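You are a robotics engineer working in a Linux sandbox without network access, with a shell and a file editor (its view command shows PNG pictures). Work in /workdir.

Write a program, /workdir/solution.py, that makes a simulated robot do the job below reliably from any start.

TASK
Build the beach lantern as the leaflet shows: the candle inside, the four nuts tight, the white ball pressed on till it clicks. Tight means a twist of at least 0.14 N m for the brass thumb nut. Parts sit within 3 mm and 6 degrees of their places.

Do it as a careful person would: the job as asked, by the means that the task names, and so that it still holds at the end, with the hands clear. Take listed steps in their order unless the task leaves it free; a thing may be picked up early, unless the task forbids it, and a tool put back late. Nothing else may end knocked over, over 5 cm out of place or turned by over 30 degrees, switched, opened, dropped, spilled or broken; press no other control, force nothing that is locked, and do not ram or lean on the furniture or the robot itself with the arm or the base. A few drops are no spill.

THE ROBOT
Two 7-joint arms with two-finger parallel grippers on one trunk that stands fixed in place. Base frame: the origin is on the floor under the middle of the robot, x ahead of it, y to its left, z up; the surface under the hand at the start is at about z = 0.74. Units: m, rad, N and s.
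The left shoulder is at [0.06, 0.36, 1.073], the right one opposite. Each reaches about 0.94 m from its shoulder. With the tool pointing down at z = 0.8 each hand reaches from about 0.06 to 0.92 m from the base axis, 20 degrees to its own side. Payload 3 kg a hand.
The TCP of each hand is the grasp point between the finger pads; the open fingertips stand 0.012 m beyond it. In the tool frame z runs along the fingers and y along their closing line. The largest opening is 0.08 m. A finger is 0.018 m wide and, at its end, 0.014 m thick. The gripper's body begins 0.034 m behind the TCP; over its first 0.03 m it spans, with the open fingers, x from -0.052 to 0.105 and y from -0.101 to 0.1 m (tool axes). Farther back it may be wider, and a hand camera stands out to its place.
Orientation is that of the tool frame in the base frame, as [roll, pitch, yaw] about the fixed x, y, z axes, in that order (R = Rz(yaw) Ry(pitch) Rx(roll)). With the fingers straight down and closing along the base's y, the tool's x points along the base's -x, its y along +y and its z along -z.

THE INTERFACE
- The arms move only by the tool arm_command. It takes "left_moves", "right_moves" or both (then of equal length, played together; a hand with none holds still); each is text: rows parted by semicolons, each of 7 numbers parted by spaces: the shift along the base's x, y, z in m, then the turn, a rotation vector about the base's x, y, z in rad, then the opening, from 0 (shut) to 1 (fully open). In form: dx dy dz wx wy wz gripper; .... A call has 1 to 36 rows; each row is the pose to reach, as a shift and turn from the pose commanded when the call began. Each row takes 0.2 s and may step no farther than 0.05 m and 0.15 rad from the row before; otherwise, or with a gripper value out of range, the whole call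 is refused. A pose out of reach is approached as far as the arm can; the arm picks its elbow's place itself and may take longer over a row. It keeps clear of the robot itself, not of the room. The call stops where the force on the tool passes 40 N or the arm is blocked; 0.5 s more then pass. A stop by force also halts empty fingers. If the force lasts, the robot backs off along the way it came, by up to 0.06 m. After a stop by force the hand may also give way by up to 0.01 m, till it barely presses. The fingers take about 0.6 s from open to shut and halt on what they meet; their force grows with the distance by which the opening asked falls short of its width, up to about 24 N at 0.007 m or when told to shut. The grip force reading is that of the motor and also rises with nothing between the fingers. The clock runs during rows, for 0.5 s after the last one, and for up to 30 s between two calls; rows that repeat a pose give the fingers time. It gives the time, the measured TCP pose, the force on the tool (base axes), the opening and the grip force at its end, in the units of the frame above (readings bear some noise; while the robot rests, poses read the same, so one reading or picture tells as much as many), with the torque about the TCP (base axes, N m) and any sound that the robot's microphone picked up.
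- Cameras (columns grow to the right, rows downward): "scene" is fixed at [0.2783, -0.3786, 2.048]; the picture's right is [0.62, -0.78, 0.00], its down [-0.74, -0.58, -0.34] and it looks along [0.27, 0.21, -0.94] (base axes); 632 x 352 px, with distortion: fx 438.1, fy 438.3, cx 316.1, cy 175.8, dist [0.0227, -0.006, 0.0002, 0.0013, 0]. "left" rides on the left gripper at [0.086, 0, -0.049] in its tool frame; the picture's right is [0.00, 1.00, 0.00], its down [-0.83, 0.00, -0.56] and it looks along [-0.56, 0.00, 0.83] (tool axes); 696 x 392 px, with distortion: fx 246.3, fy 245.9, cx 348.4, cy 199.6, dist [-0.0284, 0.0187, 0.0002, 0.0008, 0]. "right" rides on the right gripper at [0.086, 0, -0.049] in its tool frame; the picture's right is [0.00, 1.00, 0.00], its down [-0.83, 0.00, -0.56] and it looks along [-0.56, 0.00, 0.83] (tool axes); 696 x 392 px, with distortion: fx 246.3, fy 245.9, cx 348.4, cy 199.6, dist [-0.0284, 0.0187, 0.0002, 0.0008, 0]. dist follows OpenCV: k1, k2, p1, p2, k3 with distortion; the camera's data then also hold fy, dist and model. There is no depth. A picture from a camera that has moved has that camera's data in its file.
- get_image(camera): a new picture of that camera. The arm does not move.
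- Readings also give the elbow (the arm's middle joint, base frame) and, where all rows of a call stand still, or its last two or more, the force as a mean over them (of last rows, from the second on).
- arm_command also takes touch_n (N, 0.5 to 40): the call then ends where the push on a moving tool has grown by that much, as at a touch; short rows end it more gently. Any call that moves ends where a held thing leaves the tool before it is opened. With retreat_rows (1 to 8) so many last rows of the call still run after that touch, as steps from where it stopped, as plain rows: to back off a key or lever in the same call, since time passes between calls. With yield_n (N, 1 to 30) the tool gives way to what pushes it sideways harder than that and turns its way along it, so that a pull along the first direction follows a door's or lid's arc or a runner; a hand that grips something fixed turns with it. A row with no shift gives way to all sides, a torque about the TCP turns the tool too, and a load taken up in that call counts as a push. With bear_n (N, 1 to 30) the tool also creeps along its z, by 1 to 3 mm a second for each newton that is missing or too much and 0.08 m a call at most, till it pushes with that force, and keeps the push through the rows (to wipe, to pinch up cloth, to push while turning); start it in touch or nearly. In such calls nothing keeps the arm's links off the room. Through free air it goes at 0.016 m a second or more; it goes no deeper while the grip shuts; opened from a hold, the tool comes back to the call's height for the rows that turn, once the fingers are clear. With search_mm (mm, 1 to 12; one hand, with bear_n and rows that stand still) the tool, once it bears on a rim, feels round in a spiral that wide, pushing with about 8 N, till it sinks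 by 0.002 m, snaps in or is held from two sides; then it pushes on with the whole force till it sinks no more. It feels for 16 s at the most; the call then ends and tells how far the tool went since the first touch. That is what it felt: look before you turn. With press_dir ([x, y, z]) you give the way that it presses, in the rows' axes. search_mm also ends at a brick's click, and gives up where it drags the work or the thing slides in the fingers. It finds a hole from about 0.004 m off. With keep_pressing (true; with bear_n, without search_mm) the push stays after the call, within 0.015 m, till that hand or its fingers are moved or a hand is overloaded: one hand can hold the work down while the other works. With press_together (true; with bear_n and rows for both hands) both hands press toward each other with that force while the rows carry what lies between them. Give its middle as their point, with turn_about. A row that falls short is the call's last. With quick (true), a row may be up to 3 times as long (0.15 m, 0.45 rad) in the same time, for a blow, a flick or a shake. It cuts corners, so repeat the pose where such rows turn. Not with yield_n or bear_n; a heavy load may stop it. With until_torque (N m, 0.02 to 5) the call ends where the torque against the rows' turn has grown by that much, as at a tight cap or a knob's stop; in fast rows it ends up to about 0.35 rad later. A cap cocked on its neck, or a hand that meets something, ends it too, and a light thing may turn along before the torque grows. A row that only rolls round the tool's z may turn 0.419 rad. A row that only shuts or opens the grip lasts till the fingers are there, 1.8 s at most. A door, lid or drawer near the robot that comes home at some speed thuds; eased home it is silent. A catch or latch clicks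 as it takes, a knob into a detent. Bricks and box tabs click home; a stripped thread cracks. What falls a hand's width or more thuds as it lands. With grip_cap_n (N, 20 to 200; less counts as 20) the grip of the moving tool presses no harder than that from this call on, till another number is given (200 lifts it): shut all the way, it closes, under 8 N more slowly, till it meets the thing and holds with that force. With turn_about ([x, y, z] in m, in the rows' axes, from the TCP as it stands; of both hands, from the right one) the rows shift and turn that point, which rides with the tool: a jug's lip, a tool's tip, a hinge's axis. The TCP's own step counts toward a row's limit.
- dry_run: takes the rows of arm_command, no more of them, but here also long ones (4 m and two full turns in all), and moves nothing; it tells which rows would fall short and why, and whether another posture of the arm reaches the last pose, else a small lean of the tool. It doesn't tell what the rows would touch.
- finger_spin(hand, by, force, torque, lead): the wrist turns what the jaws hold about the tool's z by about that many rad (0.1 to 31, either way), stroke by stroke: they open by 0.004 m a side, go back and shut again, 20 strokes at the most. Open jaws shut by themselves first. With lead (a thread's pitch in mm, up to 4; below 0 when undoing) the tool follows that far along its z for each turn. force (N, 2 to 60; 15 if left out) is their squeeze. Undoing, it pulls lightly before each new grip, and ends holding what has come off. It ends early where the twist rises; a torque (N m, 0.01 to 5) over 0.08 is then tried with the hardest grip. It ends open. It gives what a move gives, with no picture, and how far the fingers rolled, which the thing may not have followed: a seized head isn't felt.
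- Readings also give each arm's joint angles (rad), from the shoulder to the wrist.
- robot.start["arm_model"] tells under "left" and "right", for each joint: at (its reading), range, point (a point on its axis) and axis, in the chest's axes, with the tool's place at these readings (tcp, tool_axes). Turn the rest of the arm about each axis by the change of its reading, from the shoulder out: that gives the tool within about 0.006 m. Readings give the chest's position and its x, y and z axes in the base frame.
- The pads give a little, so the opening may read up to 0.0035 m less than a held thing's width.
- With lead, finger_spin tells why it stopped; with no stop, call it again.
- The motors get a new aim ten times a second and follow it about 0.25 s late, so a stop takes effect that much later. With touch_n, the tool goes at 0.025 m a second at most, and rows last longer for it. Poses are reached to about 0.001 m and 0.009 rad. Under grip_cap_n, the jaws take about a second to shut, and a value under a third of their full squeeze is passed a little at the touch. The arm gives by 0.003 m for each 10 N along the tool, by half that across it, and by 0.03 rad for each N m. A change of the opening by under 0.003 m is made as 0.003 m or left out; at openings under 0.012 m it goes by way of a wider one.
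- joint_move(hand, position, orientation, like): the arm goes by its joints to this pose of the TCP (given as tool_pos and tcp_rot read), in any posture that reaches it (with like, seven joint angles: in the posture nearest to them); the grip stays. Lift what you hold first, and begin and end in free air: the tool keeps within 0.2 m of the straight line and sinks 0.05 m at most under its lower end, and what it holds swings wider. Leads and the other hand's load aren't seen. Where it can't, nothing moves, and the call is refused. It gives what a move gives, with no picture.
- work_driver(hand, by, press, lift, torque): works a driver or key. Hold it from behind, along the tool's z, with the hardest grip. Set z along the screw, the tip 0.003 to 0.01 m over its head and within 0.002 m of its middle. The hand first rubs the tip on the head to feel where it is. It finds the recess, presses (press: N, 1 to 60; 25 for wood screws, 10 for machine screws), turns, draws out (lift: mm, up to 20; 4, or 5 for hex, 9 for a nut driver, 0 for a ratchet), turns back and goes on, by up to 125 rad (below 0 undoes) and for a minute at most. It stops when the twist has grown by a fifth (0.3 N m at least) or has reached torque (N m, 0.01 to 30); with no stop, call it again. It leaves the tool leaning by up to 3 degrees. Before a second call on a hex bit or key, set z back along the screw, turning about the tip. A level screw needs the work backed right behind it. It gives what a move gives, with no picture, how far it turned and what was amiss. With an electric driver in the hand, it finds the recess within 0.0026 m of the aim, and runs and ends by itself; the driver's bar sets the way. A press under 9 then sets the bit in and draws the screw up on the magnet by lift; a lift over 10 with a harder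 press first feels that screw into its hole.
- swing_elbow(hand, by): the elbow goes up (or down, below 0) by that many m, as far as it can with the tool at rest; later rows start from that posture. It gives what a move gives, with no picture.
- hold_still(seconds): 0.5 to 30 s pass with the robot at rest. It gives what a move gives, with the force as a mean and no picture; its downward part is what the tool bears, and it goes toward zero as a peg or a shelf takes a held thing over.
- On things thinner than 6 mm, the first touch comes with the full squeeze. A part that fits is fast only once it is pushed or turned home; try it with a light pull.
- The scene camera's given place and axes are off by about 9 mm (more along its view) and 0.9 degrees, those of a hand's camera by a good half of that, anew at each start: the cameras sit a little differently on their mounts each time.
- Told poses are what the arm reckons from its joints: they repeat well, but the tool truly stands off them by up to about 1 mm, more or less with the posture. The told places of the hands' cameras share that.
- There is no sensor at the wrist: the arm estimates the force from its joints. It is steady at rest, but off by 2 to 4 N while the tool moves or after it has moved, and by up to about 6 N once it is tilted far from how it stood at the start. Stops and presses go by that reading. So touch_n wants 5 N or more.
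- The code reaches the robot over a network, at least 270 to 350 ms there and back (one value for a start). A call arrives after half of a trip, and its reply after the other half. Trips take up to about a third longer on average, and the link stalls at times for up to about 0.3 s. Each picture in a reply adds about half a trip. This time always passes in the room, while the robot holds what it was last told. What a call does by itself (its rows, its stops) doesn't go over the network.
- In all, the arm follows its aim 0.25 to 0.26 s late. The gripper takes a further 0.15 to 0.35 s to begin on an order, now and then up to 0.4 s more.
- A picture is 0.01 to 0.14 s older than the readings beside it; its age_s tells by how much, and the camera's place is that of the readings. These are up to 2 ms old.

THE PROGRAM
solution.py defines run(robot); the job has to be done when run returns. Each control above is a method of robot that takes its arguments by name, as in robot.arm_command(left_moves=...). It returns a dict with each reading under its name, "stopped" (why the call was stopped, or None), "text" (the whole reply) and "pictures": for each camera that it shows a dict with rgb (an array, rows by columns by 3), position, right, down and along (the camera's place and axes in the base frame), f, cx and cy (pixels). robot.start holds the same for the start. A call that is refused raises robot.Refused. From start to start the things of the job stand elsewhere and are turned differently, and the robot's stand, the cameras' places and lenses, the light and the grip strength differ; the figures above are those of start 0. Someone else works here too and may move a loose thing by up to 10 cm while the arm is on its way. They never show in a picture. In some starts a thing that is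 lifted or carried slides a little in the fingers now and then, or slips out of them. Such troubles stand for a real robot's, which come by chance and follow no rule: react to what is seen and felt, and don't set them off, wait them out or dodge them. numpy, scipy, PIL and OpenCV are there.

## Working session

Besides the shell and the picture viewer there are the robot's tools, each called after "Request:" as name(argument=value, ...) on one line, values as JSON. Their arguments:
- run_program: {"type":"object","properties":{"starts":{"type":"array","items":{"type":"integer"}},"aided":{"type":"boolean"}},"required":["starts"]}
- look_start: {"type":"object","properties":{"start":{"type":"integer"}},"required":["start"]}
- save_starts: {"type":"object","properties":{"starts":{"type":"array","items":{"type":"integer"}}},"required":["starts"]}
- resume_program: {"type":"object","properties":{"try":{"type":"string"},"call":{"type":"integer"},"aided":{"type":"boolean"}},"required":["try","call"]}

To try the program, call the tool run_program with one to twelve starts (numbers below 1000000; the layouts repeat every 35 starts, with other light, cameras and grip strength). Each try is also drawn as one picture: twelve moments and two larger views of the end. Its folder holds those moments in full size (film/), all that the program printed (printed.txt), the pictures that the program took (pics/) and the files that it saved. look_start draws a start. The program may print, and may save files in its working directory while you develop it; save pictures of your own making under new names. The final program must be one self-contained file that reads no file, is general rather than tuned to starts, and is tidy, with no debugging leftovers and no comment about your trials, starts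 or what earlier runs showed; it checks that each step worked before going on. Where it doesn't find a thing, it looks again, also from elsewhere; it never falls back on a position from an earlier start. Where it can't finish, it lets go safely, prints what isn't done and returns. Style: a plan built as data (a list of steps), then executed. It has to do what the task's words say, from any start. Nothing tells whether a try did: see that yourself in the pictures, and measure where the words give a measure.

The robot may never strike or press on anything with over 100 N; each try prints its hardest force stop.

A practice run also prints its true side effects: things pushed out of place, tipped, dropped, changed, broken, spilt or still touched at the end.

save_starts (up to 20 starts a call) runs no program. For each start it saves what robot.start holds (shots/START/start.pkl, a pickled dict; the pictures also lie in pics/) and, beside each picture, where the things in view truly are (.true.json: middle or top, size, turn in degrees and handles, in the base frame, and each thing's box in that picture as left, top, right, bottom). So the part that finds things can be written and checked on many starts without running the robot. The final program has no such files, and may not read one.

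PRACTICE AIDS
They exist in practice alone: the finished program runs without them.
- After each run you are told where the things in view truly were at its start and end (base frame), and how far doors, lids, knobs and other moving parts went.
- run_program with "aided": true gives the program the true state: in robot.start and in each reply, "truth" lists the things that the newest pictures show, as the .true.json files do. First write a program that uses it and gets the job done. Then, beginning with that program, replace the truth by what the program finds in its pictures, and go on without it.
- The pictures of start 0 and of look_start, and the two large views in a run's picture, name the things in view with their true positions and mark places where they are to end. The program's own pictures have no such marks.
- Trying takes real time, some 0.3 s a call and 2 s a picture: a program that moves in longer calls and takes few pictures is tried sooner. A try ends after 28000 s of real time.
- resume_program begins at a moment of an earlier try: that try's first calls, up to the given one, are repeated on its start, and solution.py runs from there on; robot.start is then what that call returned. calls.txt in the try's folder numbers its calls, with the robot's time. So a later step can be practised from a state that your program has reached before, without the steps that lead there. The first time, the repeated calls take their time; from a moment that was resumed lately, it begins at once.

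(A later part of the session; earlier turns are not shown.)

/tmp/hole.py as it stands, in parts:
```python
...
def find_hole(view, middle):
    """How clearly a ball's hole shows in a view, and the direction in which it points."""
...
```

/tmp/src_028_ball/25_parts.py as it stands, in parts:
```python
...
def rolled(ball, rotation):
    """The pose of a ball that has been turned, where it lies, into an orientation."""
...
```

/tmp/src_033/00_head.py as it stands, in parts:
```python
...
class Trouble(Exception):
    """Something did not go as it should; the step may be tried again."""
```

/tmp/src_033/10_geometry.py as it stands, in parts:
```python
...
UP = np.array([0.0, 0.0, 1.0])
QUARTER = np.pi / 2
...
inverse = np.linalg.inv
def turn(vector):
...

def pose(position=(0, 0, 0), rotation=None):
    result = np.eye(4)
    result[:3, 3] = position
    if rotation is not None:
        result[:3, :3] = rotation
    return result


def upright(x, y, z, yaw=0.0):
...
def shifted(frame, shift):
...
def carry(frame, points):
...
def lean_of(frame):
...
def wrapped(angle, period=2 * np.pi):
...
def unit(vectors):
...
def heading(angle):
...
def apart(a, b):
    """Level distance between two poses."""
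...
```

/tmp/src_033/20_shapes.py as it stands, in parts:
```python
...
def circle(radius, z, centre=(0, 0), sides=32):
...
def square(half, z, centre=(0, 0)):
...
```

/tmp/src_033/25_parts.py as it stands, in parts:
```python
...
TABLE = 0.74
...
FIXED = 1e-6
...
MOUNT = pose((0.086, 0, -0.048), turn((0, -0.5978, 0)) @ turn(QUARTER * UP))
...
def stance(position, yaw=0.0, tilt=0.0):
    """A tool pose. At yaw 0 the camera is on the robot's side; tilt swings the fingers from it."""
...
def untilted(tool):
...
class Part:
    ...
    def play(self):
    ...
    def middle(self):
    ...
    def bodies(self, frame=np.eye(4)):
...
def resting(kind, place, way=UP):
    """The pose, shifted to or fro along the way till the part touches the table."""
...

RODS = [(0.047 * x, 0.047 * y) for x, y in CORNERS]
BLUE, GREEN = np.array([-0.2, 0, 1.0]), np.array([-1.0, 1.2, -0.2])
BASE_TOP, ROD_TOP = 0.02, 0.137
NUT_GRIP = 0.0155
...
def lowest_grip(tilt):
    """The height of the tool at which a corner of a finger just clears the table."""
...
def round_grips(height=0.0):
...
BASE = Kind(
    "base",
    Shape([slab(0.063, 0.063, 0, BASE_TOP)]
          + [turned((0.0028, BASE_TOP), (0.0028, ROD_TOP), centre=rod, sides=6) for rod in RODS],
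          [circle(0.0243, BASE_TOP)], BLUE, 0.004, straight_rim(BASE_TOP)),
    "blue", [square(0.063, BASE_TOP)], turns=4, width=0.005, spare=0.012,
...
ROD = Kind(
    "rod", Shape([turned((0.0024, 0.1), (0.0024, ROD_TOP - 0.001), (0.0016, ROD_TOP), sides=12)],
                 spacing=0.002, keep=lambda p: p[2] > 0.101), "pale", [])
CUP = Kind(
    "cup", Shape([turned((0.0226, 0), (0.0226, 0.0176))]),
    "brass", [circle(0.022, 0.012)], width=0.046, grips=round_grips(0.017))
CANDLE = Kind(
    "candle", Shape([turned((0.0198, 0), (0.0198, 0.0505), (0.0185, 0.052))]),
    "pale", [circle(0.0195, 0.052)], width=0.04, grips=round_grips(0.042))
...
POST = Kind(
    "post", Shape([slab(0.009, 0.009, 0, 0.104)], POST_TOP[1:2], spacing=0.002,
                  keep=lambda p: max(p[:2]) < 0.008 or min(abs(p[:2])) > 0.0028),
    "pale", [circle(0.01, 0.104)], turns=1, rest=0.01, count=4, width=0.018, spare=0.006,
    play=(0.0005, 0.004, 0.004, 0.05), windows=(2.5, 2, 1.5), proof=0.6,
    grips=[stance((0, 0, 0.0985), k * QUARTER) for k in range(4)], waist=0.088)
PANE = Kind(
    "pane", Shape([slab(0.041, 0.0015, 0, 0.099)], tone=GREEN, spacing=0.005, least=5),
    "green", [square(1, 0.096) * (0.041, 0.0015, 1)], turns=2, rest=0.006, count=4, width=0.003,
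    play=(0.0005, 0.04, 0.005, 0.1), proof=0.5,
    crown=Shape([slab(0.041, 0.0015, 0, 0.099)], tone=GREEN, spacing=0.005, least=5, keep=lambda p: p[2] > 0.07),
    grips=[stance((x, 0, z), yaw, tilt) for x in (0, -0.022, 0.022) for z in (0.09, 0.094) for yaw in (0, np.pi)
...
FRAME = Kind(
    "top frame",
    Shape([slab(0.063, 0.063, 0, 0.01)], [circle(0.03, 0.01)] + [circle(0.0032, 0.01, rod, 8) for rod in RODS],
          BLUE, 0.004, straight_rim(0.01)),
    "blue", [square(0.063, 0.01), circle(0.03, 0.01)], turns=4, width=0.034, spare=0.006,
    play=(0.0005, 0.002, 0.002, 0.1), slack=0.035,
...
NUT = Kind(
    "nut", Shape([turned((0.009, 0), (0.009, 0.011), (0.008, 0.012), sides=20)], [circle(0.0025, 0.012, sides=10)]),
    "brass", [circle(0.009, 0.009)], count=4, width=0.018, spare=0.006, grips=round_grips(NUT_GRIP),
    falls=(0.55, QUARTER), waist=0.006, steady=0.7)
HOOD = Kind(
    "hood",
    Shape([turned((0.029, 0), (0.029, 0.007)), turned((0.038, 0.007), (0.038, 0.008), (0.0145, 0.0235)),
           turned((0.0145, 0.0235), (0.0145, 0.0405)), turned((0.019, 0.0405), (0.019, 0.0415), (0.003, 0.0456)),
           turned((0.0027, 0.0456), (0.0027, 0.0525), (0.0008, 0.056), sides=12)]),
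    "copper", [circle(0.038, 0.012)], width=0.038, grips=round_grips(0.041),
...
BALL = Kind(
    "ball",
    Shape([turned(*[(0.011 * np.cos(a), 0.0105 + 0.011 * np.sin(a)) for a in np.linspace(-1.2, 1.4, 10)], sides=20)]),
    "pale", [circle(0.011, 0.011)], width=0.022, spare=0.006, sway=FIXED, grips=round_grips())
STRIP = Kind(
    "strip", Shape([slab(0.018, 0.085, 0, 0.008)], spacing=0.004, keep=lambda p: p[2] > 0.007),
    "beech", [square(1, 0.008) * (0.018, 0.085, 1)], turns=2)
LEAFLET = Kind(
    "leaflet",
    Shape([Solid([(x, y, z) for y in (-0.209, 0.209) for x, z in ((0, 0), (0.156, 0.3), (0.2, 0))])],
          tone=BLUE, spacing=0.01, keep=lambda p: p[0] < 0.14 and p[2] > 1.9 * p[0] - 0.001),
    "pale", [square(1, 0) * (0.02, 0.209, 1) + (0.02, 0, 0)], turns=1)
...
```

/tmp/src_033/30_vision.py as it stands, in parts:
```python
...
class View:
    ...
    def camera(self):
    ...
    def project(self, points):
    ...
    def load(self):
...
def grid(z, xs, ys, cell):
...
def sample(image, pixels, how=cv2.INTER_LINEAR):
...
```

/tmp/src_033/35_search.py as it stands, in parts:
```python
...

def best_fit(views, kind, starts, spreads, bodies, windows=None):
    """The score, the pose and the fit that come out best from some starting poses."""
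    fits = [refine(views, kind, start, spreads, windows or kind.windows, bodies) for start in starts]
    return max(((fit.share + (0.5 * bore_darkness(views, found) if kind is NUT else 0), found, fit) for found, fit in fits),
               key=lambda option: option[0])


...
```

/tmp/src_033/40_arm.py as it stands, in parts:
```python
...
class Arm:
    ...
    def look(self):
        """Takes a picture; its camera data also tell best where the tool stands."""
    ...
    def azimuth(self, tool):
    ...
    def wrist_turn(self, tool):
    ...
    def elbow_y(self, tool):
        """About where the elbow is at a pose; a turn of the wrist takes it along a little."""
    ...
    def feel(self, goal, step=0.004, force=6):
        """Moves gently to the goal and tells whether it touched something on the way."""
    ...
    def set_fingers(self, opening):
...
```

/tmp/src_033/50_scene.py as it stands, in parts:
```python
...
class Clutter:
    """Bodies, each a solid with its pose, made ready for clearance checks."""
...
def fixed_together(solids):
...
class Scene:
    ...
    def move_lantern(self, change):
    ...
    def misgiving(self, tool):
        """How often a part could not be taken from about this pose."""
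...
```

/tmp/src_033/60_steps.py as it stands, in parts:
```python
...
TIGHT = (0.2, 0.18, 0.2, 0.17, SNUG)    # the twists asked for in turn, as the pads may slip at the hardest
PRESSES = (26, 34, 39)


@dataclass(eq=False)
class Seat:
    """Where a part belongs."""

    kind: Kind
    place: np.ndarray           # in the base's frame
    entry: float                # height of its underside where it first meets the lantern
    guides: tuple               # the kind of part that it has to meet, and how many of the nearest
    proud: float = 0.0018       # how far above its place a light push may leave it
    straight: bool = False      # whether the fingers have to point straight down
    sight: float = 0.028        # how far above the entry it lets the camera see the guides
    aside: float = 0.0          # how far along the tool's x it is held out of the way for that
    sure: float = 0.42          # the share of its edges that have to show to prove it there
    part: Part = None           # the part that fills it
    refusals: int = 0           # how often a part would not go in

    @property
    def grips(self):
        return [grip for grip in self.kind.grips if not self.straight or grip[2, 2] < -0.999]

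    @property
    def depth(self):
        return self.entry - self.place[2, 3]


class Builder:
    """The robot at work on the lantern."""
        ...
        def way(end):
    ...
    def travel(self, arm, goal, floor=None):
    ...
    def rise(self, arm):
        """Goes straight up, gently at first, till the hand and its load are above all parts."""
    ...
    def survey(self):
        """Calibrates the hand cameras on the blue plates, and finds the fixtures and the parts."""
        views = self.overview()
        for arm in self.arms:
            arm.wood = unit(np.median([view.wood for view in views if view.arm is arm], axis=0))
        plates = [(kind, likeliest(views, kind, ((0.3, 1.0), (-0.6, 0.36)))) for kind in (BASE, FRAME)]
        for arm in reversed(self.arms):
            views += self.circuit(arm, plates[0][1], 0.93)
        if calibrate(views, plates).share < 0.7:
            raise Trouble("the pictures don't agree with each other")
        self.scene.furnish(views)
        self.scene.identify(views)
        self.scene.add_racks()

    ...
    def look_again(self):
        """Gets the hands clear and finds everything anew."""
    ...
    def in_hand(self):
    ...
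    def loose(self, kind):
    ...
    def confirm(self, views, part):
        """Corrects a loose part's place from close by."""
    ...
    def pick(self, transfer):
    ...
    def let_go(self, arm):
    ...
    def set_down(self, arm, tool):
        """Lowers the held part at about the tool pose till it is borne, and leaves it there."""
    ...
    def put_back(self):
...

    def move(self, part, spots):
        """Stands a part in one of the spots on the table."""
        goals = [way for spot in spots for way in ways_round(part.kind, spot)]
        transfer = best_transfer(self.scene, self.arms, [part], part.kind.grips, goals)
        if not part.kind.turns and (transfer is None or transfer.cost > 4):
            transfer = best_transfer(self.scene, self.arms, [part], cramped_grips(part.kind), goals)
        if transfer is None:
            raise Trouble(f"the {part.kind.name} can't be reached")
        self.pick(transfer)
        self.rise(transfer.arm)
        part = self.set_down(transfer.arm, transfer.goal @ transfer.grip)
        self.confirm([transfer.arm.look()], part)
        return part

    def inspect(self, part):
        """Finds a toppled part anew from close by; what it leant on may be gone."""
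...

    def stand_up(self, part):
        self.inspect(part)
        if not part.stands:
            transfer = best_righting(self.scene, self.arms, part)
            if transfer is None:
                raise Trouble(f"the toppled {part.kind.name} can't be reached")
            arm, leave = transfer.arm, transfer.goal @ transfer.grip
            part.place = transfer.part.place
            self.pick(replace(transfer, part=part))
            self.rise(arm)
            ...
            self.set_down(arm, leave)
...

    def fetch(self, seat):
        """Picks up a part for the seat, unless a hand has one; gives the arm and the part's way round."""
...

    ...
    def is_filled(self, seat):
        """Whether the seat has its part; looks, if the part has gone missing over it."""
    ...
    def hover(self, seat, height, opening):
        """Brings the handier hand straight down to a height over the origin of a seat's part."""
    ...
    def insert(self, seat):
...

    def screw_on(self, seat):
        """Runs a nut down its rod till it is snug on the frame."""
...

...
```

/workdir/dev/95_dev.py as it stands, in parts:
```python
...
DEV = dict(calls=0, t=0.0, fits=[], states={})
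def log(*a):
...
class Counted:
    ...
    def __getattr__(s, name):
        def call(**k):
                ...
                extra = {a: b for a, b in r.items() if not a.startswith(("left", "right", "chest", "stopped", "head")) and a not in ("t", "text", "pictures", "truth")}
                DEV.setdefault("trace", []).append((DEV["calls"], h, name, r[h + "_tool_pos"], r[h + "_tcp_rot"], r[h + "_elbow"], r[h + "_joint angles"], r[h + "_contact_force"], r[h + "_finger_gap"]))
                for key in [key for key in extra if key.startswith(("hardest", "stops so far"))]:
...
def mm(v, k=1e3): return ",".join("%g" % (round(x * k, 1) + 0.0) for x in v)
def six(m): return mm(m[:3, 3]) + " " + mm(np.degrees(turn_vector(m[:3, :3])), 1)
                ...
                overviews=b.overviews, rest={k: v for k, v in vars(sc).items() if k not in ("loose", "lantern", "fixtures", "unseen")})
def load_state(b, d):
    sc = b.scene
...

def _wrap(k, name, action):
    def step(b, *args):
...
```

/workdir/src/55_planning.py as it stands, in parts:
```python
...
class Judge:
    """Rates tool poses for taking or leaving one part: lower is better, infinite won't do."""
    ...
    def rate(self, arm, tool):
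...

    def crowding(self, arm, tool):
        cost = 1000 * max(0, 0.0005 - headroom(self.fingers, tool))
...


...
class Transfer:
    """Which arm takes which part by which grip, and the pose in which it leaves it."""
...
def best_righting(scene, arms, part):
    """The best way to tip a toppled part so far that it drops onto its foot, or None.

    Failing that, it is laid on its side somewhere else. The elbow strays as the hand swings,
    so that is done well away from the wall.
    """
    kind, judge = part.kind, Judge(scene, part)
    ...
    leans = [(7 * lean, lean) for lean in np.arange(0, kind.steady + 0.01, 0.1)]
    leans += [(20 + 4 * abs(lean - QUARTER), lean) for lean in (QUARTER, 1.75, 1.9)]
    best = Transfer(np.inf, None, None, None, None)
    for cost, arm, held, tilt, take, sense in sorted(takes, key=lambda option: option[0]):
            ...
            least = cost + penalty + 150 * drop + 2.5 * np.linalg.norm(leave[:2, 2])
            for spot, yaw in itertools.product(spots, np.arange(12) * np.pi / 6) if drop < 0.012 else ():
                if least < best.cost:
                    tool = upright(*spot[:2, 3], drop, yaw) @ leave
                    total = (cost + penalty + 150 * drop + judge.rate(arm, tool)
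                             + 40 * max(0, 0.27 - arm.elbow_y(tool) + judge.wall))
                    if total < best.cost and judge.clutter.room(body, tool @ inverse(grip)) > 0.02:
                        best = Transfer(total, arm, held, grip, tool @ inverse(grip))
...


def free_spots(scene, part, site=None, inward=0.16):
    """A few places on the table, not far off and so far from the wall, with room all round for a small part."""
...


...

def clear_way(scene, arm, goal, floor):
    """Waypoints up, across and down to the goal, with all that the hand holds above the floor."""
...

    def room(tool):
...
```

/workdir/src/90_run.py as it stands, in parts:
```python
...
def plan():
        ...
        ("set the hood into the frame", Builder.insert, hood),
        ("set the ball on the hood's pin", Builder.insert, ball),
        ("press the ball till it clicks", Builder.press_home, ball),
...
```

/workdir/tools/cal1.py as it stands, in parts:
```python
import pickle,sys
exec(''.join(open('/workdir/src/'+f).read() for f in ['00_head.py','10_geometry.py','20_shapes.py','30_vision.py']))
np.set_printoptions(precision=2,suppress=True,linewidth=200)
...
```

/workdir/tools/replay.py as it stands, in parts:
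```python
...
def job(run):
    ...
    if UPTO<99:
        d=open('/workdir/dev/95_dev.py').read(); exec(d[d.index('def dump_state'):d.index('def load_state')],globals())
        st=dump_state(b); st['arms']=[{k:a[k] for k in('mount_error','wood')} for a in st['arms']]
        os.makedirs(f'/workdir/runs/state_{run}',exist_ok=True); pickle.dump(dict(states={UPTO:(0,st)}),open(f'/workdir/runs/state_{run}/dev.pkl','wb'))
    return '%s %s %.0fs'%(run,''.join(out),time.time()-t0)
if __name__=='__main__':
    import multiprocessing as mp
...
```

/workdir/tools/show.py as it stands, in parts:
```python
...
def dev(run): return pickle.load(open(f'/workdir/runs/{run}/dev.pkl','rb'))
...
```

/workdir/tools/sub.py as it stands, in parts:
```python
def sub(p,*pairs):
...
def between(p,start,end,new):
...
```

```bash
cd /workdir; cat /tmp/replay.out; cat > /tmp/edit1.py <<'EOF'
exec(open('/workdir/tools/sub.py').read())
sub('25_parts.py',
'''    "pale", [circle(0.011, 0.011)], width=0.022, spare=0.006, sway=FIXED, grips=round_grips())''',
'''    "pale", [circle(0.011, 0.011)], width=0.022, spare=0.006, sway=FIXED, grips=round_grips(), waist=0.0105)''')
sub('35_search.py','''def best_fit(views''','''def find_hole(view, middle):
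    """How much darker than its surroundings the likeliest hole on a ball looks, and where it points."""
    frame = pose(middle, turn_onto(unit(view.camera[:3, 3] - middle)))
    tilts = grid(0, (-1.2, 1.2), (-1.2, 1.2), 0.04).reshape(-1, 3)
    turns = turn(tilts[np.linalg.norm(tilts, axis=1) < 1.1])

    def brightness(angle):
        rings = BALL.width / 2 * circle(np.sin(angle), np.cos(angle), sides=12) @ turns.swapaxes(1, 2)
        return np.log(sample(view.light, view.project(carry(frame, rings)), cv2.INTER_CUBIC).sum(axis=-1).clip(0.003))

    scores = np.sort(brightness(0.38))[:, 1:6].mean(axis=1) - (brightness(0.07) + brightness(0.17)).mean(axis=1) / 2
    return scores.max(), frame[:3, :3] @ turns[scores.argmax(), :, 2]


def best_fit(views''')
sub('10_geometry.py','''def pose(position''','''def turn_onto(direction):
    """The least turn that brings the z axis into a direction."""
    return turn(np.arccos(np.clip(direction[2], -1, 1)) * heading(np.arctan2(direction[1], direction[0]) + QUARTER))


def pose(position''')
sub('25_parts.py','''RODS = [(0.047''','''def rolled(ball, top):
    """The pose of a ball that has its middle where it is, and its top in the given direction."""
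    return pose(carry(ball.place, BALL.waist * UP), turn_onto(top)) @ pose(-BALL.waist * UP)


RODS = [(0.047''')
sub('55_planning.py',
'''    Failing that, it is laid on its side somewhere else. The elbow strays as the hand swings,
    so that is done well away from the wall.
''','''    Failing that, it is laid on its side somewhere else; the ball, which stays as it is left, is tipped
    as far as may be. The elbow strays as the hand swings, so that is done well away from the wall.
''',
'''    leans += [(20 + 4 * abs(lean - QUARTER), lean) for lean in (QUARTER, 1.75, 1.9)]
''','''    if kind is BALL:
        leans += [(6 + 10 * lean, lean) for lean in np.arange(0.4, lean_of(part.place) - 0.35, 0.1)]
    else:
        leans += [(20 + 4 * abs(lean - QUARTER), lean) for lean in (QUARTER, 1.75, 1.9)]
    fall = 0.0015 if kind is BALL else 0.012
''',
'if drop < 0.012 else ()','if drop < fall else ()',
'''def free_spots(scene''','''def viewpoints(scene, arms, ball):
    """Arms and tool poses just over a ball that show it from different sides, and from low down if they can."""
    judge = Judge(scene, ball)
    options = [(judge.rate(arm, tool) - 6 * tilt, yaw, arm, shifted(tool, 0.022 * UP))
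               for yaw in np.arange(24) * np.pi / 12 for tilt in (0, 0.3, 0.42) for arm in arms
               for tool in [stance(ball.place[:3, 3] + lowest_grip(tilt) * UP, yaw, tilt)]]
    chosen = []
    for cost, yaw, arm, tool in sorted(options, key=lambda option: option[0]):
        if cost < np.inf and all(abs(wrapped(yaw - other)) > 1 for other, *_ in chosen):
            chosen.append((yaw, arm, tool))
    return sorted((view[1:] for view in chosen), key=lambda view: (view[0].side, view[0].wrist_turn(view[1])))


def free_spots(scene''',
'''def clear_way(scene''','''def best_tow(scene, arms, part):
    """The nut by which to pull the lantern away from a part, and the shift, which is straight out from its middle."""
    away = unit((scene.origin - part.place)[:3, 3] * (1, 1, 0))
    others = Clutter(scene.fixtures + [body for other in scene.loose if other is not part for body in other.bodies()])
    footprint = Clutter(fixed_together(BASE.shape.solids[:1]))
    tows = []
    for nut, length in itertools.product([nut for nut in scene.lantern if nut.kind is NUT], (0.08, 0.06, 0.04)):
        shift = length * unit((nut.place - scene.origin)[:3, 3] * (1, 1, 0))
        site = shifted(scene.origin, shift)
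        strain = max(min(arm.strain(stance(point + ROD_TOP * UP)) for arm in arms)
                     for point in (nut.place[:3, 3] * (1, 1, 0) + shift + TABLE * UP, site[:3, 3]))
        if (shift @ away > 0.015 and strain < np.inf and others.room(footprint, site) > 0.01
                and carry(site, square(0.063, 0))[:, 0].min() > scene.bounds[0][0] + 0.02):
            tows.append((strain - 100 * shift @ away, nut, shift))
    return min(tows, key=lambda tow: tow[0])[1:] if tows else None


def clear_way(scene''')
sub('60_steps.py',
'''    refusals: int = 0           # how often a part would not go in
''','''    tries: int = 0              # how often a part was fetched for it
    refusals: int = 0           # how often a part would not go in
''',
'''        if transfer is None:
            raise Trouble(f"the {part.kind.name} can't be reached")
''','''        if transfer is None:
            self.give_up_on(part)
''',
'''    def move(self, part, spots):''','''    def give_up_on(self, part):
        """Ends the try at a part that is out of reach; the lantern is first pulled away, if it is in the way."""
        scene = self.scene
        tow = scene.lantern and apart(part.place, scene.origin) < 0.14 and best_tow(scene, self.arms, part)
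        if tow:
            nut, shift = tow
            arm = self.hover(Seat(NUT, inverse(scene.origin) @ nut.place, ROD_TOP, (), part=nut), NUT_GRIP, NUT.opening)
            start = arm.tool
            arm.set_fingers(0)
            # With its leading corner lifted, the lantern trails along instead of tipping.
            for offset in (0.003 * UP, shift + 0.003 * UP, shift):
                if arm.feel(shifted(start, offset), force=15):
                    break
            scene.move_lantern(pose((arm.tool - start)[:3, 3] * (1, 1, 0)))
            arm.set_fingers(NUT.opening)
        raise Trouble(f"the {part.kind.name} can't be reached")

    def move(self, part, spots):''')
between('60_steps.py','    def stand_up(self, part):','    def fetch(self, seat):','''    def tip(self, part, transfer):
        """Tips a toppled part toward its foot, and gives it as it is left."""
        arm, leave = transfer.arm, transfer.goal @ transfer.grip
        part.place = transfer.part.place
        self.pick(replace(transfer, part=part))
        self.rise(arm)
        along = upright(*leave[:2, 3], arm.tool[2, 3], arm.azimuth(leave) - arm.azimuth(arm.tool))
        self.travel(arm, along @ pose(rotation=untilted(arm.tool)[:3, :3]))
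        return self.set_down(arm, leave)

    def stand_up(self, part):
        self.inspect(part)
        if not part.stands:
            self.tip(part, best_righting(self.scene, self.arms, part) or self.give_up_on(part))
            self.look_again()

    def seek_hole(self, ball):
        """Looks at the ball from side after side; gives the direction of its hole if that shows."""
        best, hole = HOLE_CONTRAST, None
        for arm, tool in viewpoints(self.scene, self.arms, ball):
            arm.opening = BALL.opening
            self.travel(arm, tool)
            view = arm.look()
            self.confirm([view], ball)
            contrast, direction = find_hole(view, carry(ball.place, BALL.waist * UP))
            if contrast > best:
                best, hole = contrast, direction
            if best > 1.8 * HOLE_CONTRAST:
                break
        return hole

    def turn_ball(self, seat):
        """Brings a ball that may have rolled back onto its hole.

        Where no hole shows though the ball has refused the pin, it is tipped on till one does.
        """
        ball, known = self.loose(BALL)[0], False
        top = -UP if seat.refusals else UP
        for _ in range(8):
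            hole = self.seek_hole(ball)
            if hole is not None:
                top, known = -hole, True
            lying = Part(BALL, rolled(ball, top))
            if lying.stands:
                return
            ball.place = lying.place
            transfer = best_righting(self.scene, self.arms, ball)
            if transfer:
                ball = self.tip(ball, transfer)
                top = ball.place[:3, 2] if known or not ball.stands else -UP
                ball.place = rolled(ball, UP)
            else:
                ball.place = rolled(ball, UP)
                self.move(ball, free_spots(self.scene, ball, inward=0.4))
                break
        raise Trouble("the ball does not yet stand on its hole")

''')
sub('60_steps.py','''PRESSES = (26, 34, 39)
''','''PRESSES = (26, 34, 39)
HOLE_CONTRAST = 0.5
''',
'''    def screw_on(self, seat):''','''    def set_ball(self, seat):
        seat.tries += 1
        if seat.tries > 1 and not self.in_hand() and not self.is_filled(seat):
            self.turn_ball(seat)
        self.insert(seat)

    def screw_on(self, seat):''',
'# how often a part was fetched for it','# how often its step was begun')
sub('90_run.py','''pin", Builder.insert, ball)''','''pin", Builder.set_ball, ball)''')
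EOF
python3 /tmp/edit1.py; cat > /tmp/plan_ball.py <<'EOF'
exec(open('/tmp/off.py').read())
d=open('/workdir/dev/95_dev.py').read()
BYNAME = {k.name: k for k in (BASE, ROD, CUP, CANDLE, POST, PANE, FRAME, NUT, HOOD, BALL, LEAFLET, STRIP)}
exec(d[d.index('def load_state'):d.index('def _wrap')])
class R:
    start={f'{h}_{k}':v for h in('left','right') for k,v in (('tool_pos',[0.55,0.15 if h=='left' else -0.35,1.07]),('tcp_rot',[np.pi,0,np.pi]),('finger_gap',0.08),('joint angles',[0]*7))}
R.start['pictures']={h:dict(zip(('right','down','along','position'),(stance(R.start[h+'_tool_pos'])@MOUNT)[:3].T)) for h in ('left','right')}
def builder(run,xy):
    b=Builder(R); load_state(b,pickle.load(open(f'/workdir/runs/state_{run}/dev.pkl','rb'))['states'][22][1])
    b.scene.loose=[Part(BALL,pose((*xy,TABLE)))]
    return b
if __name__=='__main__':
    b=builder('033_start227',(0.462,-0.025)); sc=b.scene; ball=sc.loose[0]
    print('lantern',six(sc.origin),[p.kind.name for p in sc.lantern][-6:],sc.bounds)
    t=best_tow(sc,b.arms,ball); print('tow',t and (six(t[0].place),t[1]))
    print('views',len(viewpoints(sc,b.arms,ball)))
    sc.move_lantern(pose(t[1]))
    print('views',[(a.name,six(t)) for a,t in viewpoints(sc,b.arms,ball)])
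    b2=builder('033_start229',(0.699,-0.246))
    for b in (b,b2):
      sc=b.scene; ball=sc.loose[0]; p0=ball.place
      for top in ([0.15,0.99,0],[1,0,0],[-0.7,-0.7,0.2],[0,0,-1]):
        ball.place=p0; top=unit(np.array(top,float)); out=[]
        for k in range(5):
            ball.place=rolled(ball,top)
            if ball.stands: break
            t0=time.time(); t=best_righting(sc,b.arms,ball)
            if not t: out.append('none'); break
            a,c=t.part.place@t.grip,t.goal@t.grip
            out.append('%s %.2f>%.2f at %s tilts %.2f %.2f z %.4f (%.0fs)'%(t.arm.name,lean_of(ball.place),lean_of(t.goal),mm(t.goal[:2,3]),np.arccos(-a[2,2]),np.arccos(-c[2,2]),carry(t.goal,BALL.waist*UP)[2]-TABLE,time.time()-t0))
            ball.place=t.goal; top=t.goal[:3,2]
        print(top,*out,sep='\n   ')
EOF
sleep 20; cat /tmp/replay.out; timeout 300 python3 /tmp/plan_ball.py
```

```text
Traceback (most recent call last):
  File "/tmp/plan_ball.py", line 13, in <module>
    b=builder('033_start227',(0.462,-0.025)); sc=b.scene; ball=sc.loose[0]
  File "/tmp/plan_ball.py", line 9, in builder
    b=Builder(R); load_state(b,pickle.load(open(f'/workdir/runs/state_{run}/dev.pkl','rb'))['states'][22][1])
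                                           ~~~~^^^^^^^^^^^^^^^^^^^^^^^^^^^^^^^^^^^^^^^^^^^
FileNotFoundError: [Errno 2] No such file or directory: '/workdir/runs/state_033_start227/dev.pkl'
```

```bash
cd /workdir; cat /tmp/replay.out; cat > exp/ball.py <<'EOF'


def tell(b, why):
    b.arms[1].look()
    rows = [(c, t) for c, T in DEV.get("truths", {}).items() for t in (T or []) if "ball" in t["name"] or "finial" in t["name"]]
    log("TRUE", why, [(c, t["centre"], t.get("tilt")) for c, t in rows[-2:]])


def upset(b):
    if not DEV.get("upset"):
        DEV["upset"] = True
        log("names", sorted({t["name"] for T in DEV.get("truths", {}).values() for t in T or []}))
        rng = np.random.default_rng(int(b.scene.loose[0].place[0, 3] * 1e6))
        ball = b.loose(BALL)[0]
        p0 = ball.place
        mode = rng.integers(3)
        DEV["mode"] = mode
        for _ in range(12):
            ball.place = p0
            ball.place = rolled(ball, unit(heading(rng.uniform(0, 6.28)) + (0.0 if mode else 1.2) * UP))
            t = best_righting(b.scene, b.arms, ball)
            if t:
                break
        log("mode", mode)
        if mode == 2:
            ball.place = t.part.place
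            b.pick(replace(t, part=ball)); b.rise(t.arm)
            b.travel(t.arm, shifted(t.goal @ t.grip, 0.13 * UP))
            b.let_go(t.arm); t.arm.play([t.arm.tool] * 10)
        else:
            b.tip(ball, t)
        b.look_again()
    tell(b, "upset")


_seek = Builder.seek_hole
def seek(self, ball):
    out = _seek(self, ball); log("HOLE", out); tell(self, "seek"); return out
Builder.seek_hole = seek
_fh = find_hole
def find_hole(view, middle):
    s, d = _fh(view, middle); log("hole %.2f" % s, d.round(2), "off %.2f" % np.arccos(d @ unit(view.camera[:3, 3] - middle))); return s, d


def turn_it(b):
    b.put_back()
    b.turn_ball(Seat(BALL, np.eye(4), 0, (), refusals=int(DEV["mode"] == 0)))
    tell(b, "end")


def stop(b):
    raise RuntimeError("end of the experiment")


TRIES = 3
def plan():
    return [("look", Builder.survey), ("upset", upset), ("turn", turn_it), ("stop", stop)]
EOF
sleep 25; cat /tmp/replay.out; ls runs | grep state; timeout 300 python3 /tmp/plan_ball.py
```

```text
033_start227 ..........lost126/61FAIL slide pane 3 into its grooves: the pane is not where it waslost126/54FAIL slide pane 4 into its grooves: the pane is not where it was.....lost205/39lost206/40lost208/40..lost213/40lost214/40lost215/36.lost217/32lost218/32.. 123s
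033_start227 ..........lost126/61FAIL slide pane 3 into its grooves: the pane is not where it waslost126/54FAIL slide pane 4 into its grooves: the pane is not where it was.....lost205/39lost206/40lost208/40..lost213/40lost214/40lost215/36.lost217/32lost218/32.. 123s
multiprocessing.pool.RemoteTraceback: 
"""
Traceback (most recent call last):
  File "/workdir/tools/replay.py", line 28, in job
    try: action(b,*args); out.append('.')
         ~~~~~~^^^^^^^^^
  File "<string>", line 1934, in tighten
  File "<string>", line 1864, in hover
  File "<string>", line 1321, in __init__
AttributeError: 'NoneType' object has no attribute 'kind'
"""

The above exception was the direct cause of the following exception:

Traceback (most recent call last):
  File "/workdir/tools/replay.py", line 37, in <module>
    for r in mp.Pool(2).imap(job,sys.argv[1:]): print(r,flush=True)
             ~~~~~~~~~~~~~~~^^^^^^^^^^^^^^^^^^
AttributeError: 'NoneType' object has no attribute 'kind'
state_031_start216
state_033_start227
lantern 460.6,48.3,740 0,0,85 ['top frame', 'nut', 'nut', 'nut', 'nut', 'hood'] ((np.float64(0.25000000000000006), np.float64(1.035915467713431)), (np.float64(-0.5899999999999999), np.float64(0.398000000000001)))
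tow ('417.9,99.2,870 0,0,85', array([-0.051,  0.061,  0.   ]))
views 0
views [('right', '462,-25,775.8 109.6,-142.8,0'), ('left', '462,-25,778.4 -154.9,64.1,33')]
Traceback (most recent call last):
  File "/tmp/plan_ball.py", line 19, in <module>
    b2=builder('033_start229',(0.699,-0.246))
  File "/tmp/plan_ball.py", line 9, in builder
    b=Builder(R); load_state(b,pickle.load(open(f'/workdir/runs/state_{run}/dev.pkl','rb'))['states'][22][1])
                                           ~~~~^^^^^^^^^^^^^^^^^^^^^^^^^^^^^^^^^^^^^^^^^^^
FileNotFoundError: [Errno 2] No such file or directory: '/workdir/runs/state_033_start229/dev.pkl'
```

```bash
cd /workdir; sed -i "s/builder('033_start229'/builder('033_start227'/" /tmp/plan_ball.py; timeout 400 python3 /tmp/plan_ball.py
```

```text
lantern 460.6,48.3,740 0,0,85 ['top frame', 'nut', 'nut', 'nut', 'nut', 'hood'] ((np.float64(0.25000000000000006), np.float64(1.035915467713431)), (np.float64(-0.5899999999999999), np.float64(0.398000000000001)))
tow ('417.9,99.2,870 0,0,85', array([-0.051,  0.061,  0.   ]))
views 0
views [('right', '462,-25,775.8 109.6,-142.8,0'), ('left', '462,-25,778.4 -154.9,64.1,33')]
[0.15  0.989 0.   ]
   none
[ 0.058 -0.078  0.995]
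   left 1.57>0.40 at 460.4,-90.2 tilts 0.72 0.45 z 0.0110 (1s)
   right 0.40>0.10 at 498.5,-129.7 tilts 0.15 0.25 z 0.0117 (1s)
[-0.058  0.078  0.995]
   left 1.37>0.40 at 521.1,-70.7 tilts 0.60 0.37 z 0.0110 (1s)
   right 0.40>0.10 at 601.1,-70.6 tilts 0.30 0.10 z 0.0106 (1s)
[0.11  0.16  0.981]
   left 3.14>1.90 at 465,-92.9 tilts 0.72 0.52 z 0.0109 (3s)
   right 1.90>0.90 at 525,-70 tilts 0.45 0.55 z 0.0117 (1s)
   left 0.90>0.20 at 416.8,-90.5 tilts 0.42 0.48 z 0.0120 (1s)
[-0.  0.  1.]
   right 1.57>0.40 at 620.4,-129.8 tilts 0.72 0.45 z 0.0110 (1s)
   left 0.40>0.00 at 519,-150 tilts 0.15 0.25 z 0.0117 (1s)
[-0.337 -0.195  0.921]
   right 1.57>0.40 at 559.7,-190.2 tilts 0.42 0.75 z 0.0120 (1s)
   none
[-0.337 -0.195  0.921]
   right 1.37>0.40 at 560.5,-189.7 tilts 0.30 0.67 z 0.0123 (0s)
   none
[-0.82  -0.473 -0.323]
   right 3.14>1.90 at 564.5,-187.4 tilts 0.53 0.71 z 0.0113 (2s)
   none
```

```bash
cd /workdir; cp /tmp/src_033/25_parts.py src/25_parts.py; cat > /tmp/edit2.py <<'EOF'
exec(open('/workdir/tools/sub.py').read())
sub('55_planning.py',
'''    Failing that, it is laid on its side somewhere else; the ball, which stays as it is left, is tipped
    as far as may be. The elbow strays as the hand swings, so that is done well away from the wall.
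''','''    Failing that, it is laid on its side somewhere else. The elbow strays as the hand swings,
    so that is done well away from the wall.
''',
'''    if kind is BALL:
        leans += [(6 + 10 * lean, lean) for lean in np.arange(0.4, lean_of(part.place) - 0.35, 0.1)]
    else:
        leans += [(20 + 4 * abs(lean - QUARTER), lean) for lean in (QUARTER, 1.75, 1.9)]
    fall = 0.0015 if kind is BALL else 0.012
''','''    leans += [(20 + 4 * abs(lean - QUARTER), lean) for lean in (QUARTER, 1.75, 1.9)]
''',
'if drop < fall else ()','if drop < 0.012 else ()',
'''                    total = (cost + penalty + 150 * drop + judge.rate(arm, tool)
                             + 40 * max(0, 0.27 - arm.elbow_y(tool) + judge.wall))
''','''                    total = cost + penalty + 150 * drop + judge.rate_swung(arm, tool)
''',
'''    def crowding(self''','''    def rate_swung(self, arm, tool):
        """The elbow strays as the hand swings over, so that is best done well away from the wall."""
        return self.rate(arm, tool) + 40 * max(0, 0.27 - arm.elbow_y(tool) + self.wall)

    def crowding(self''',
'''    Failing that, it is laid on its side somewhere else. The elbow strays as the hand swings,
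    so that is done well away from the wall.
''','''    Failing that, it is laid on its side somewhere else.
''',
'''def viewpoints(scene''','''def best_roll(scene, arms, ball, top):
    """The best way to turn the ball so that its top, now in the given direction, comes nearer to straight up."""
    def by_the_tips(place, yaw, tilt):
        return stance(Part(BALL, place).middle, yaw, tilt) @ pose(-0.0075 * UP)

    judge = Judge(scene, ball)
    spots = free_spots(scene, ball, inward=0.4)
    yaws = np.arctan2(top[1], top[0]) + np.arange(12) * np.pi / 6
    best = Transfer(np.inf, None, None, None, None)
    for arm in arms if spots else ():
        takes = [(judge.rate(arm, tool) + scene.misgiving(tool), inverse(ball.place) @ tool)
                 for yaw in yaws for tilt in TILTS for tool in [by_the_tips(ball.place, yaw, tilt)]]
        for tilt in np.linspace(min(TILTS), max(TILTS), 26):
            leave = min((by_the_tips(spot, yaw, tilt) for spot in spots for yaw in yaws),
                        key=lambda tool: judge.rate_swung(arm, tool))
            for cost, grip in takes:
                goal = leave @ inverse(grip)
                lean = np.arccos(np.clip((goal @ inverse(ball.place))[2, :3] @ top, -1, 1))
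                total = cost + judge.rate_swung(arm, leave) + 14 * lean + 5 * (lean > 0.06)
                if total < best.cost:
                    best = Transfer(total, arm, ball, grip, goal)
    return best if best.arm else None


def viewpoints(scene''')
between('60_steps.py','        ball, known = self.loose(BALL)[0], False','    def fetch(self, seat):','''        ball, known = self.loose(BALL)[0], False
        top = -UP if seat.refusals else UP
        for _ in range(8):
            hole = self.seek_hole(ball) if not known or top[2] < 0.4 else None
            if hole is not None:
                top, known = -hole, True
            if top[2] > 0.997:
                return
            transfer = best_roll(self.scene, self.arms, ball, top) or self.give_up_on(ball)
            top = (transfer.goal @ inverse(ball.place))[:3, :3] @ top
            ball = self.tip(ball, transfer)
            ball.place = resting(BALL, pose(ball.middle))
        raise Trouble("the ball can't be turned onto its hole")

''')
sub('60_steps.py','find_hole(view, carry(ball.place, BALL.waist * UP))','find_hole(view, ball.middle)')
sub('/tmp/plan_ball.py','''            ball.place=rolled(ball,top)
            if ball.stands: break
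            t0=time.time(); t=best_righting(sc,b.arms,ball)''','''            if top[2]>0.997: break
            t0=time.time(); t=best_roll(sc,b.arms,ball,top)''',
'''            out.append('%s''','''            new=(t.goal@inverse(ball.place))[:3,:3]@top
            out.append('%s''','lean_of(ball.place),lean_of(t.goal)','np.arccos(top[2]),np.arccos(new[2])','carry(t.goal,BALL.waist*UP)[2]','Part(BALL,t.goal).middle[2]',
'ball.place=t.goal; top=t.goal[:3,2]','ball.place=resting(BALL,pose(Part(BALL,t.goal).middle)); top=new')
between('/workdir/exp/ball.py','        p0 = ball.place','        log("mode"','''        mode = rng.integers(3)
        DEV["mode"] = mode
        t = best_roll(b.scene, b.arms, ball, unit(heading(rng.uniform(0, 6.28)) + (-0.5 if mode else 1.2) * UP))
''')
sub('/workdir/exp/ball.py','''def turn_it(b):''','''_roll = best_roll
def best_roll(scene, arms, ball, top):
    t = _roll(scene, arms, ball, top)
    if t:
        a, c = ball.place @ t.grip, t.goal @ t.grip
        log("ROLL", t.arm.name, "%.2f>%.2f" % (np.arccos(top[2]), np.arccos(((t.goal @ inverse(ball.place))[:3, :3] @ top)[2])), mm(a[:3, 3]), mm(a[:3, 2], 1), mm(c[:3, 3]), mm(c[:3, 2], 1))
    return t


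def turn_it(b):''')
EOF
python3 /tmp/edit2.py; timeout 400 python3 /tmp/plan_ball.py; python3 tools/build.py extra=exp/ball.py
```

```text
lantern 460.6,48.3,740 0,0,85 ['top frame', 'nut', 'nut', 'nut', 'nut', 'hood'] ((np.float64(0.25000000000000006), np.float64(1.035915467713431)), (np.float64(-0.5899999999999999), np.float64(0.398000000000001)))
tow ('417.9,99.2,870 0,0,85', array([-0.051,  0.061,  0.   ]))
views 0
views [('right', '462,-25,775.8 109.6,-142.8,0'), ('left', '462,-25,778.4 -154.9,64.1,33')]
[-0.019 -0.008  1.   ]
   right 1.57>1.04 at 575,-72 tilts 0.00 0.53 z 0.0107 (11s)
   left 1.04>0.02 at 491.5,-73.3 tilts 0.30 0.72 z 0.0107 (11s)
[-0.001 -0.     1.   ]
   right 1.57>0.32 at 571.2,-75.1 tilts 0.72 0.53 z 0.0107 (11s)
   right 0.32>0.00 at 577.1,-71.7 tilts 0.00 0.32 z 0.0107 (10s)
[-0.001 -0.     1.   ]
   left 1.37>0.12 at 450.2,-87.4 tilts 0.72 0.53 z 0.0107 (10s)
   right 0.12>0.00 at 498.8,-130.3 tilts 0.00 0.12 z 0.0107 (9s)
[-0.042 -0.     0.999]
   left 3.14>1.89 at 451.2,-84.9 tilts 0.72 0.53 z 0.0107 (11s)
   right 1.89>0.91 at 511.1,-70 tilts 0.45 0.53 z 0.0107 (10s)
   left 0.91>0.04 at 411.8,-90 tilts 0.15 0.72 z 0.0107 (11s)
[-0.001 -0.     1.   ]
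   right 1.57>0.32 at 610.6,-133.7 tilts 0.72 0.53 z 0.0107 (8s)
   right 0.32>0.00 at 616.9,-131.2 tilts 0.00 0.32 z 0.0107 (11s)
[-0.001 -0.     1.   ]
   right 1.57>0.32 at 551.2,-195.1 tilts 0.53 0.72 z 0.0107 (8s)
   right 0.32>0.00 at 637.1,-111.7 tilts 0.00 0.32 z 0.0107 (8s)
[-0.001 -0.     1.   ]
   right 1.37>0.12 at 550.2,-192.6 tilts 0.53 0.72 z 0.0107 (8s)
   right 0.12>0.00 at 638.8,-190.3 tilts 0.00 0.12 z 0.0107 (8s)
[0.016 0.009 1.   ]
   right 3.14>1.89 at 551.2,-195.1 tilts 0.53 0.72 z 0.0107 (8s)
   right 1.89>1.17 at 553.9,-193.5 tilts 0.00 0.72 z 0.0107 (7s)
   right 1.17>0.45 at 553.9,-193.5 tilts 0.00 0.72 z 0.0107 (8s)
   right 0.45>0.02 at 595.8,-152.4 tilts 0.00 0.47 z 0.0107 (9s)
```

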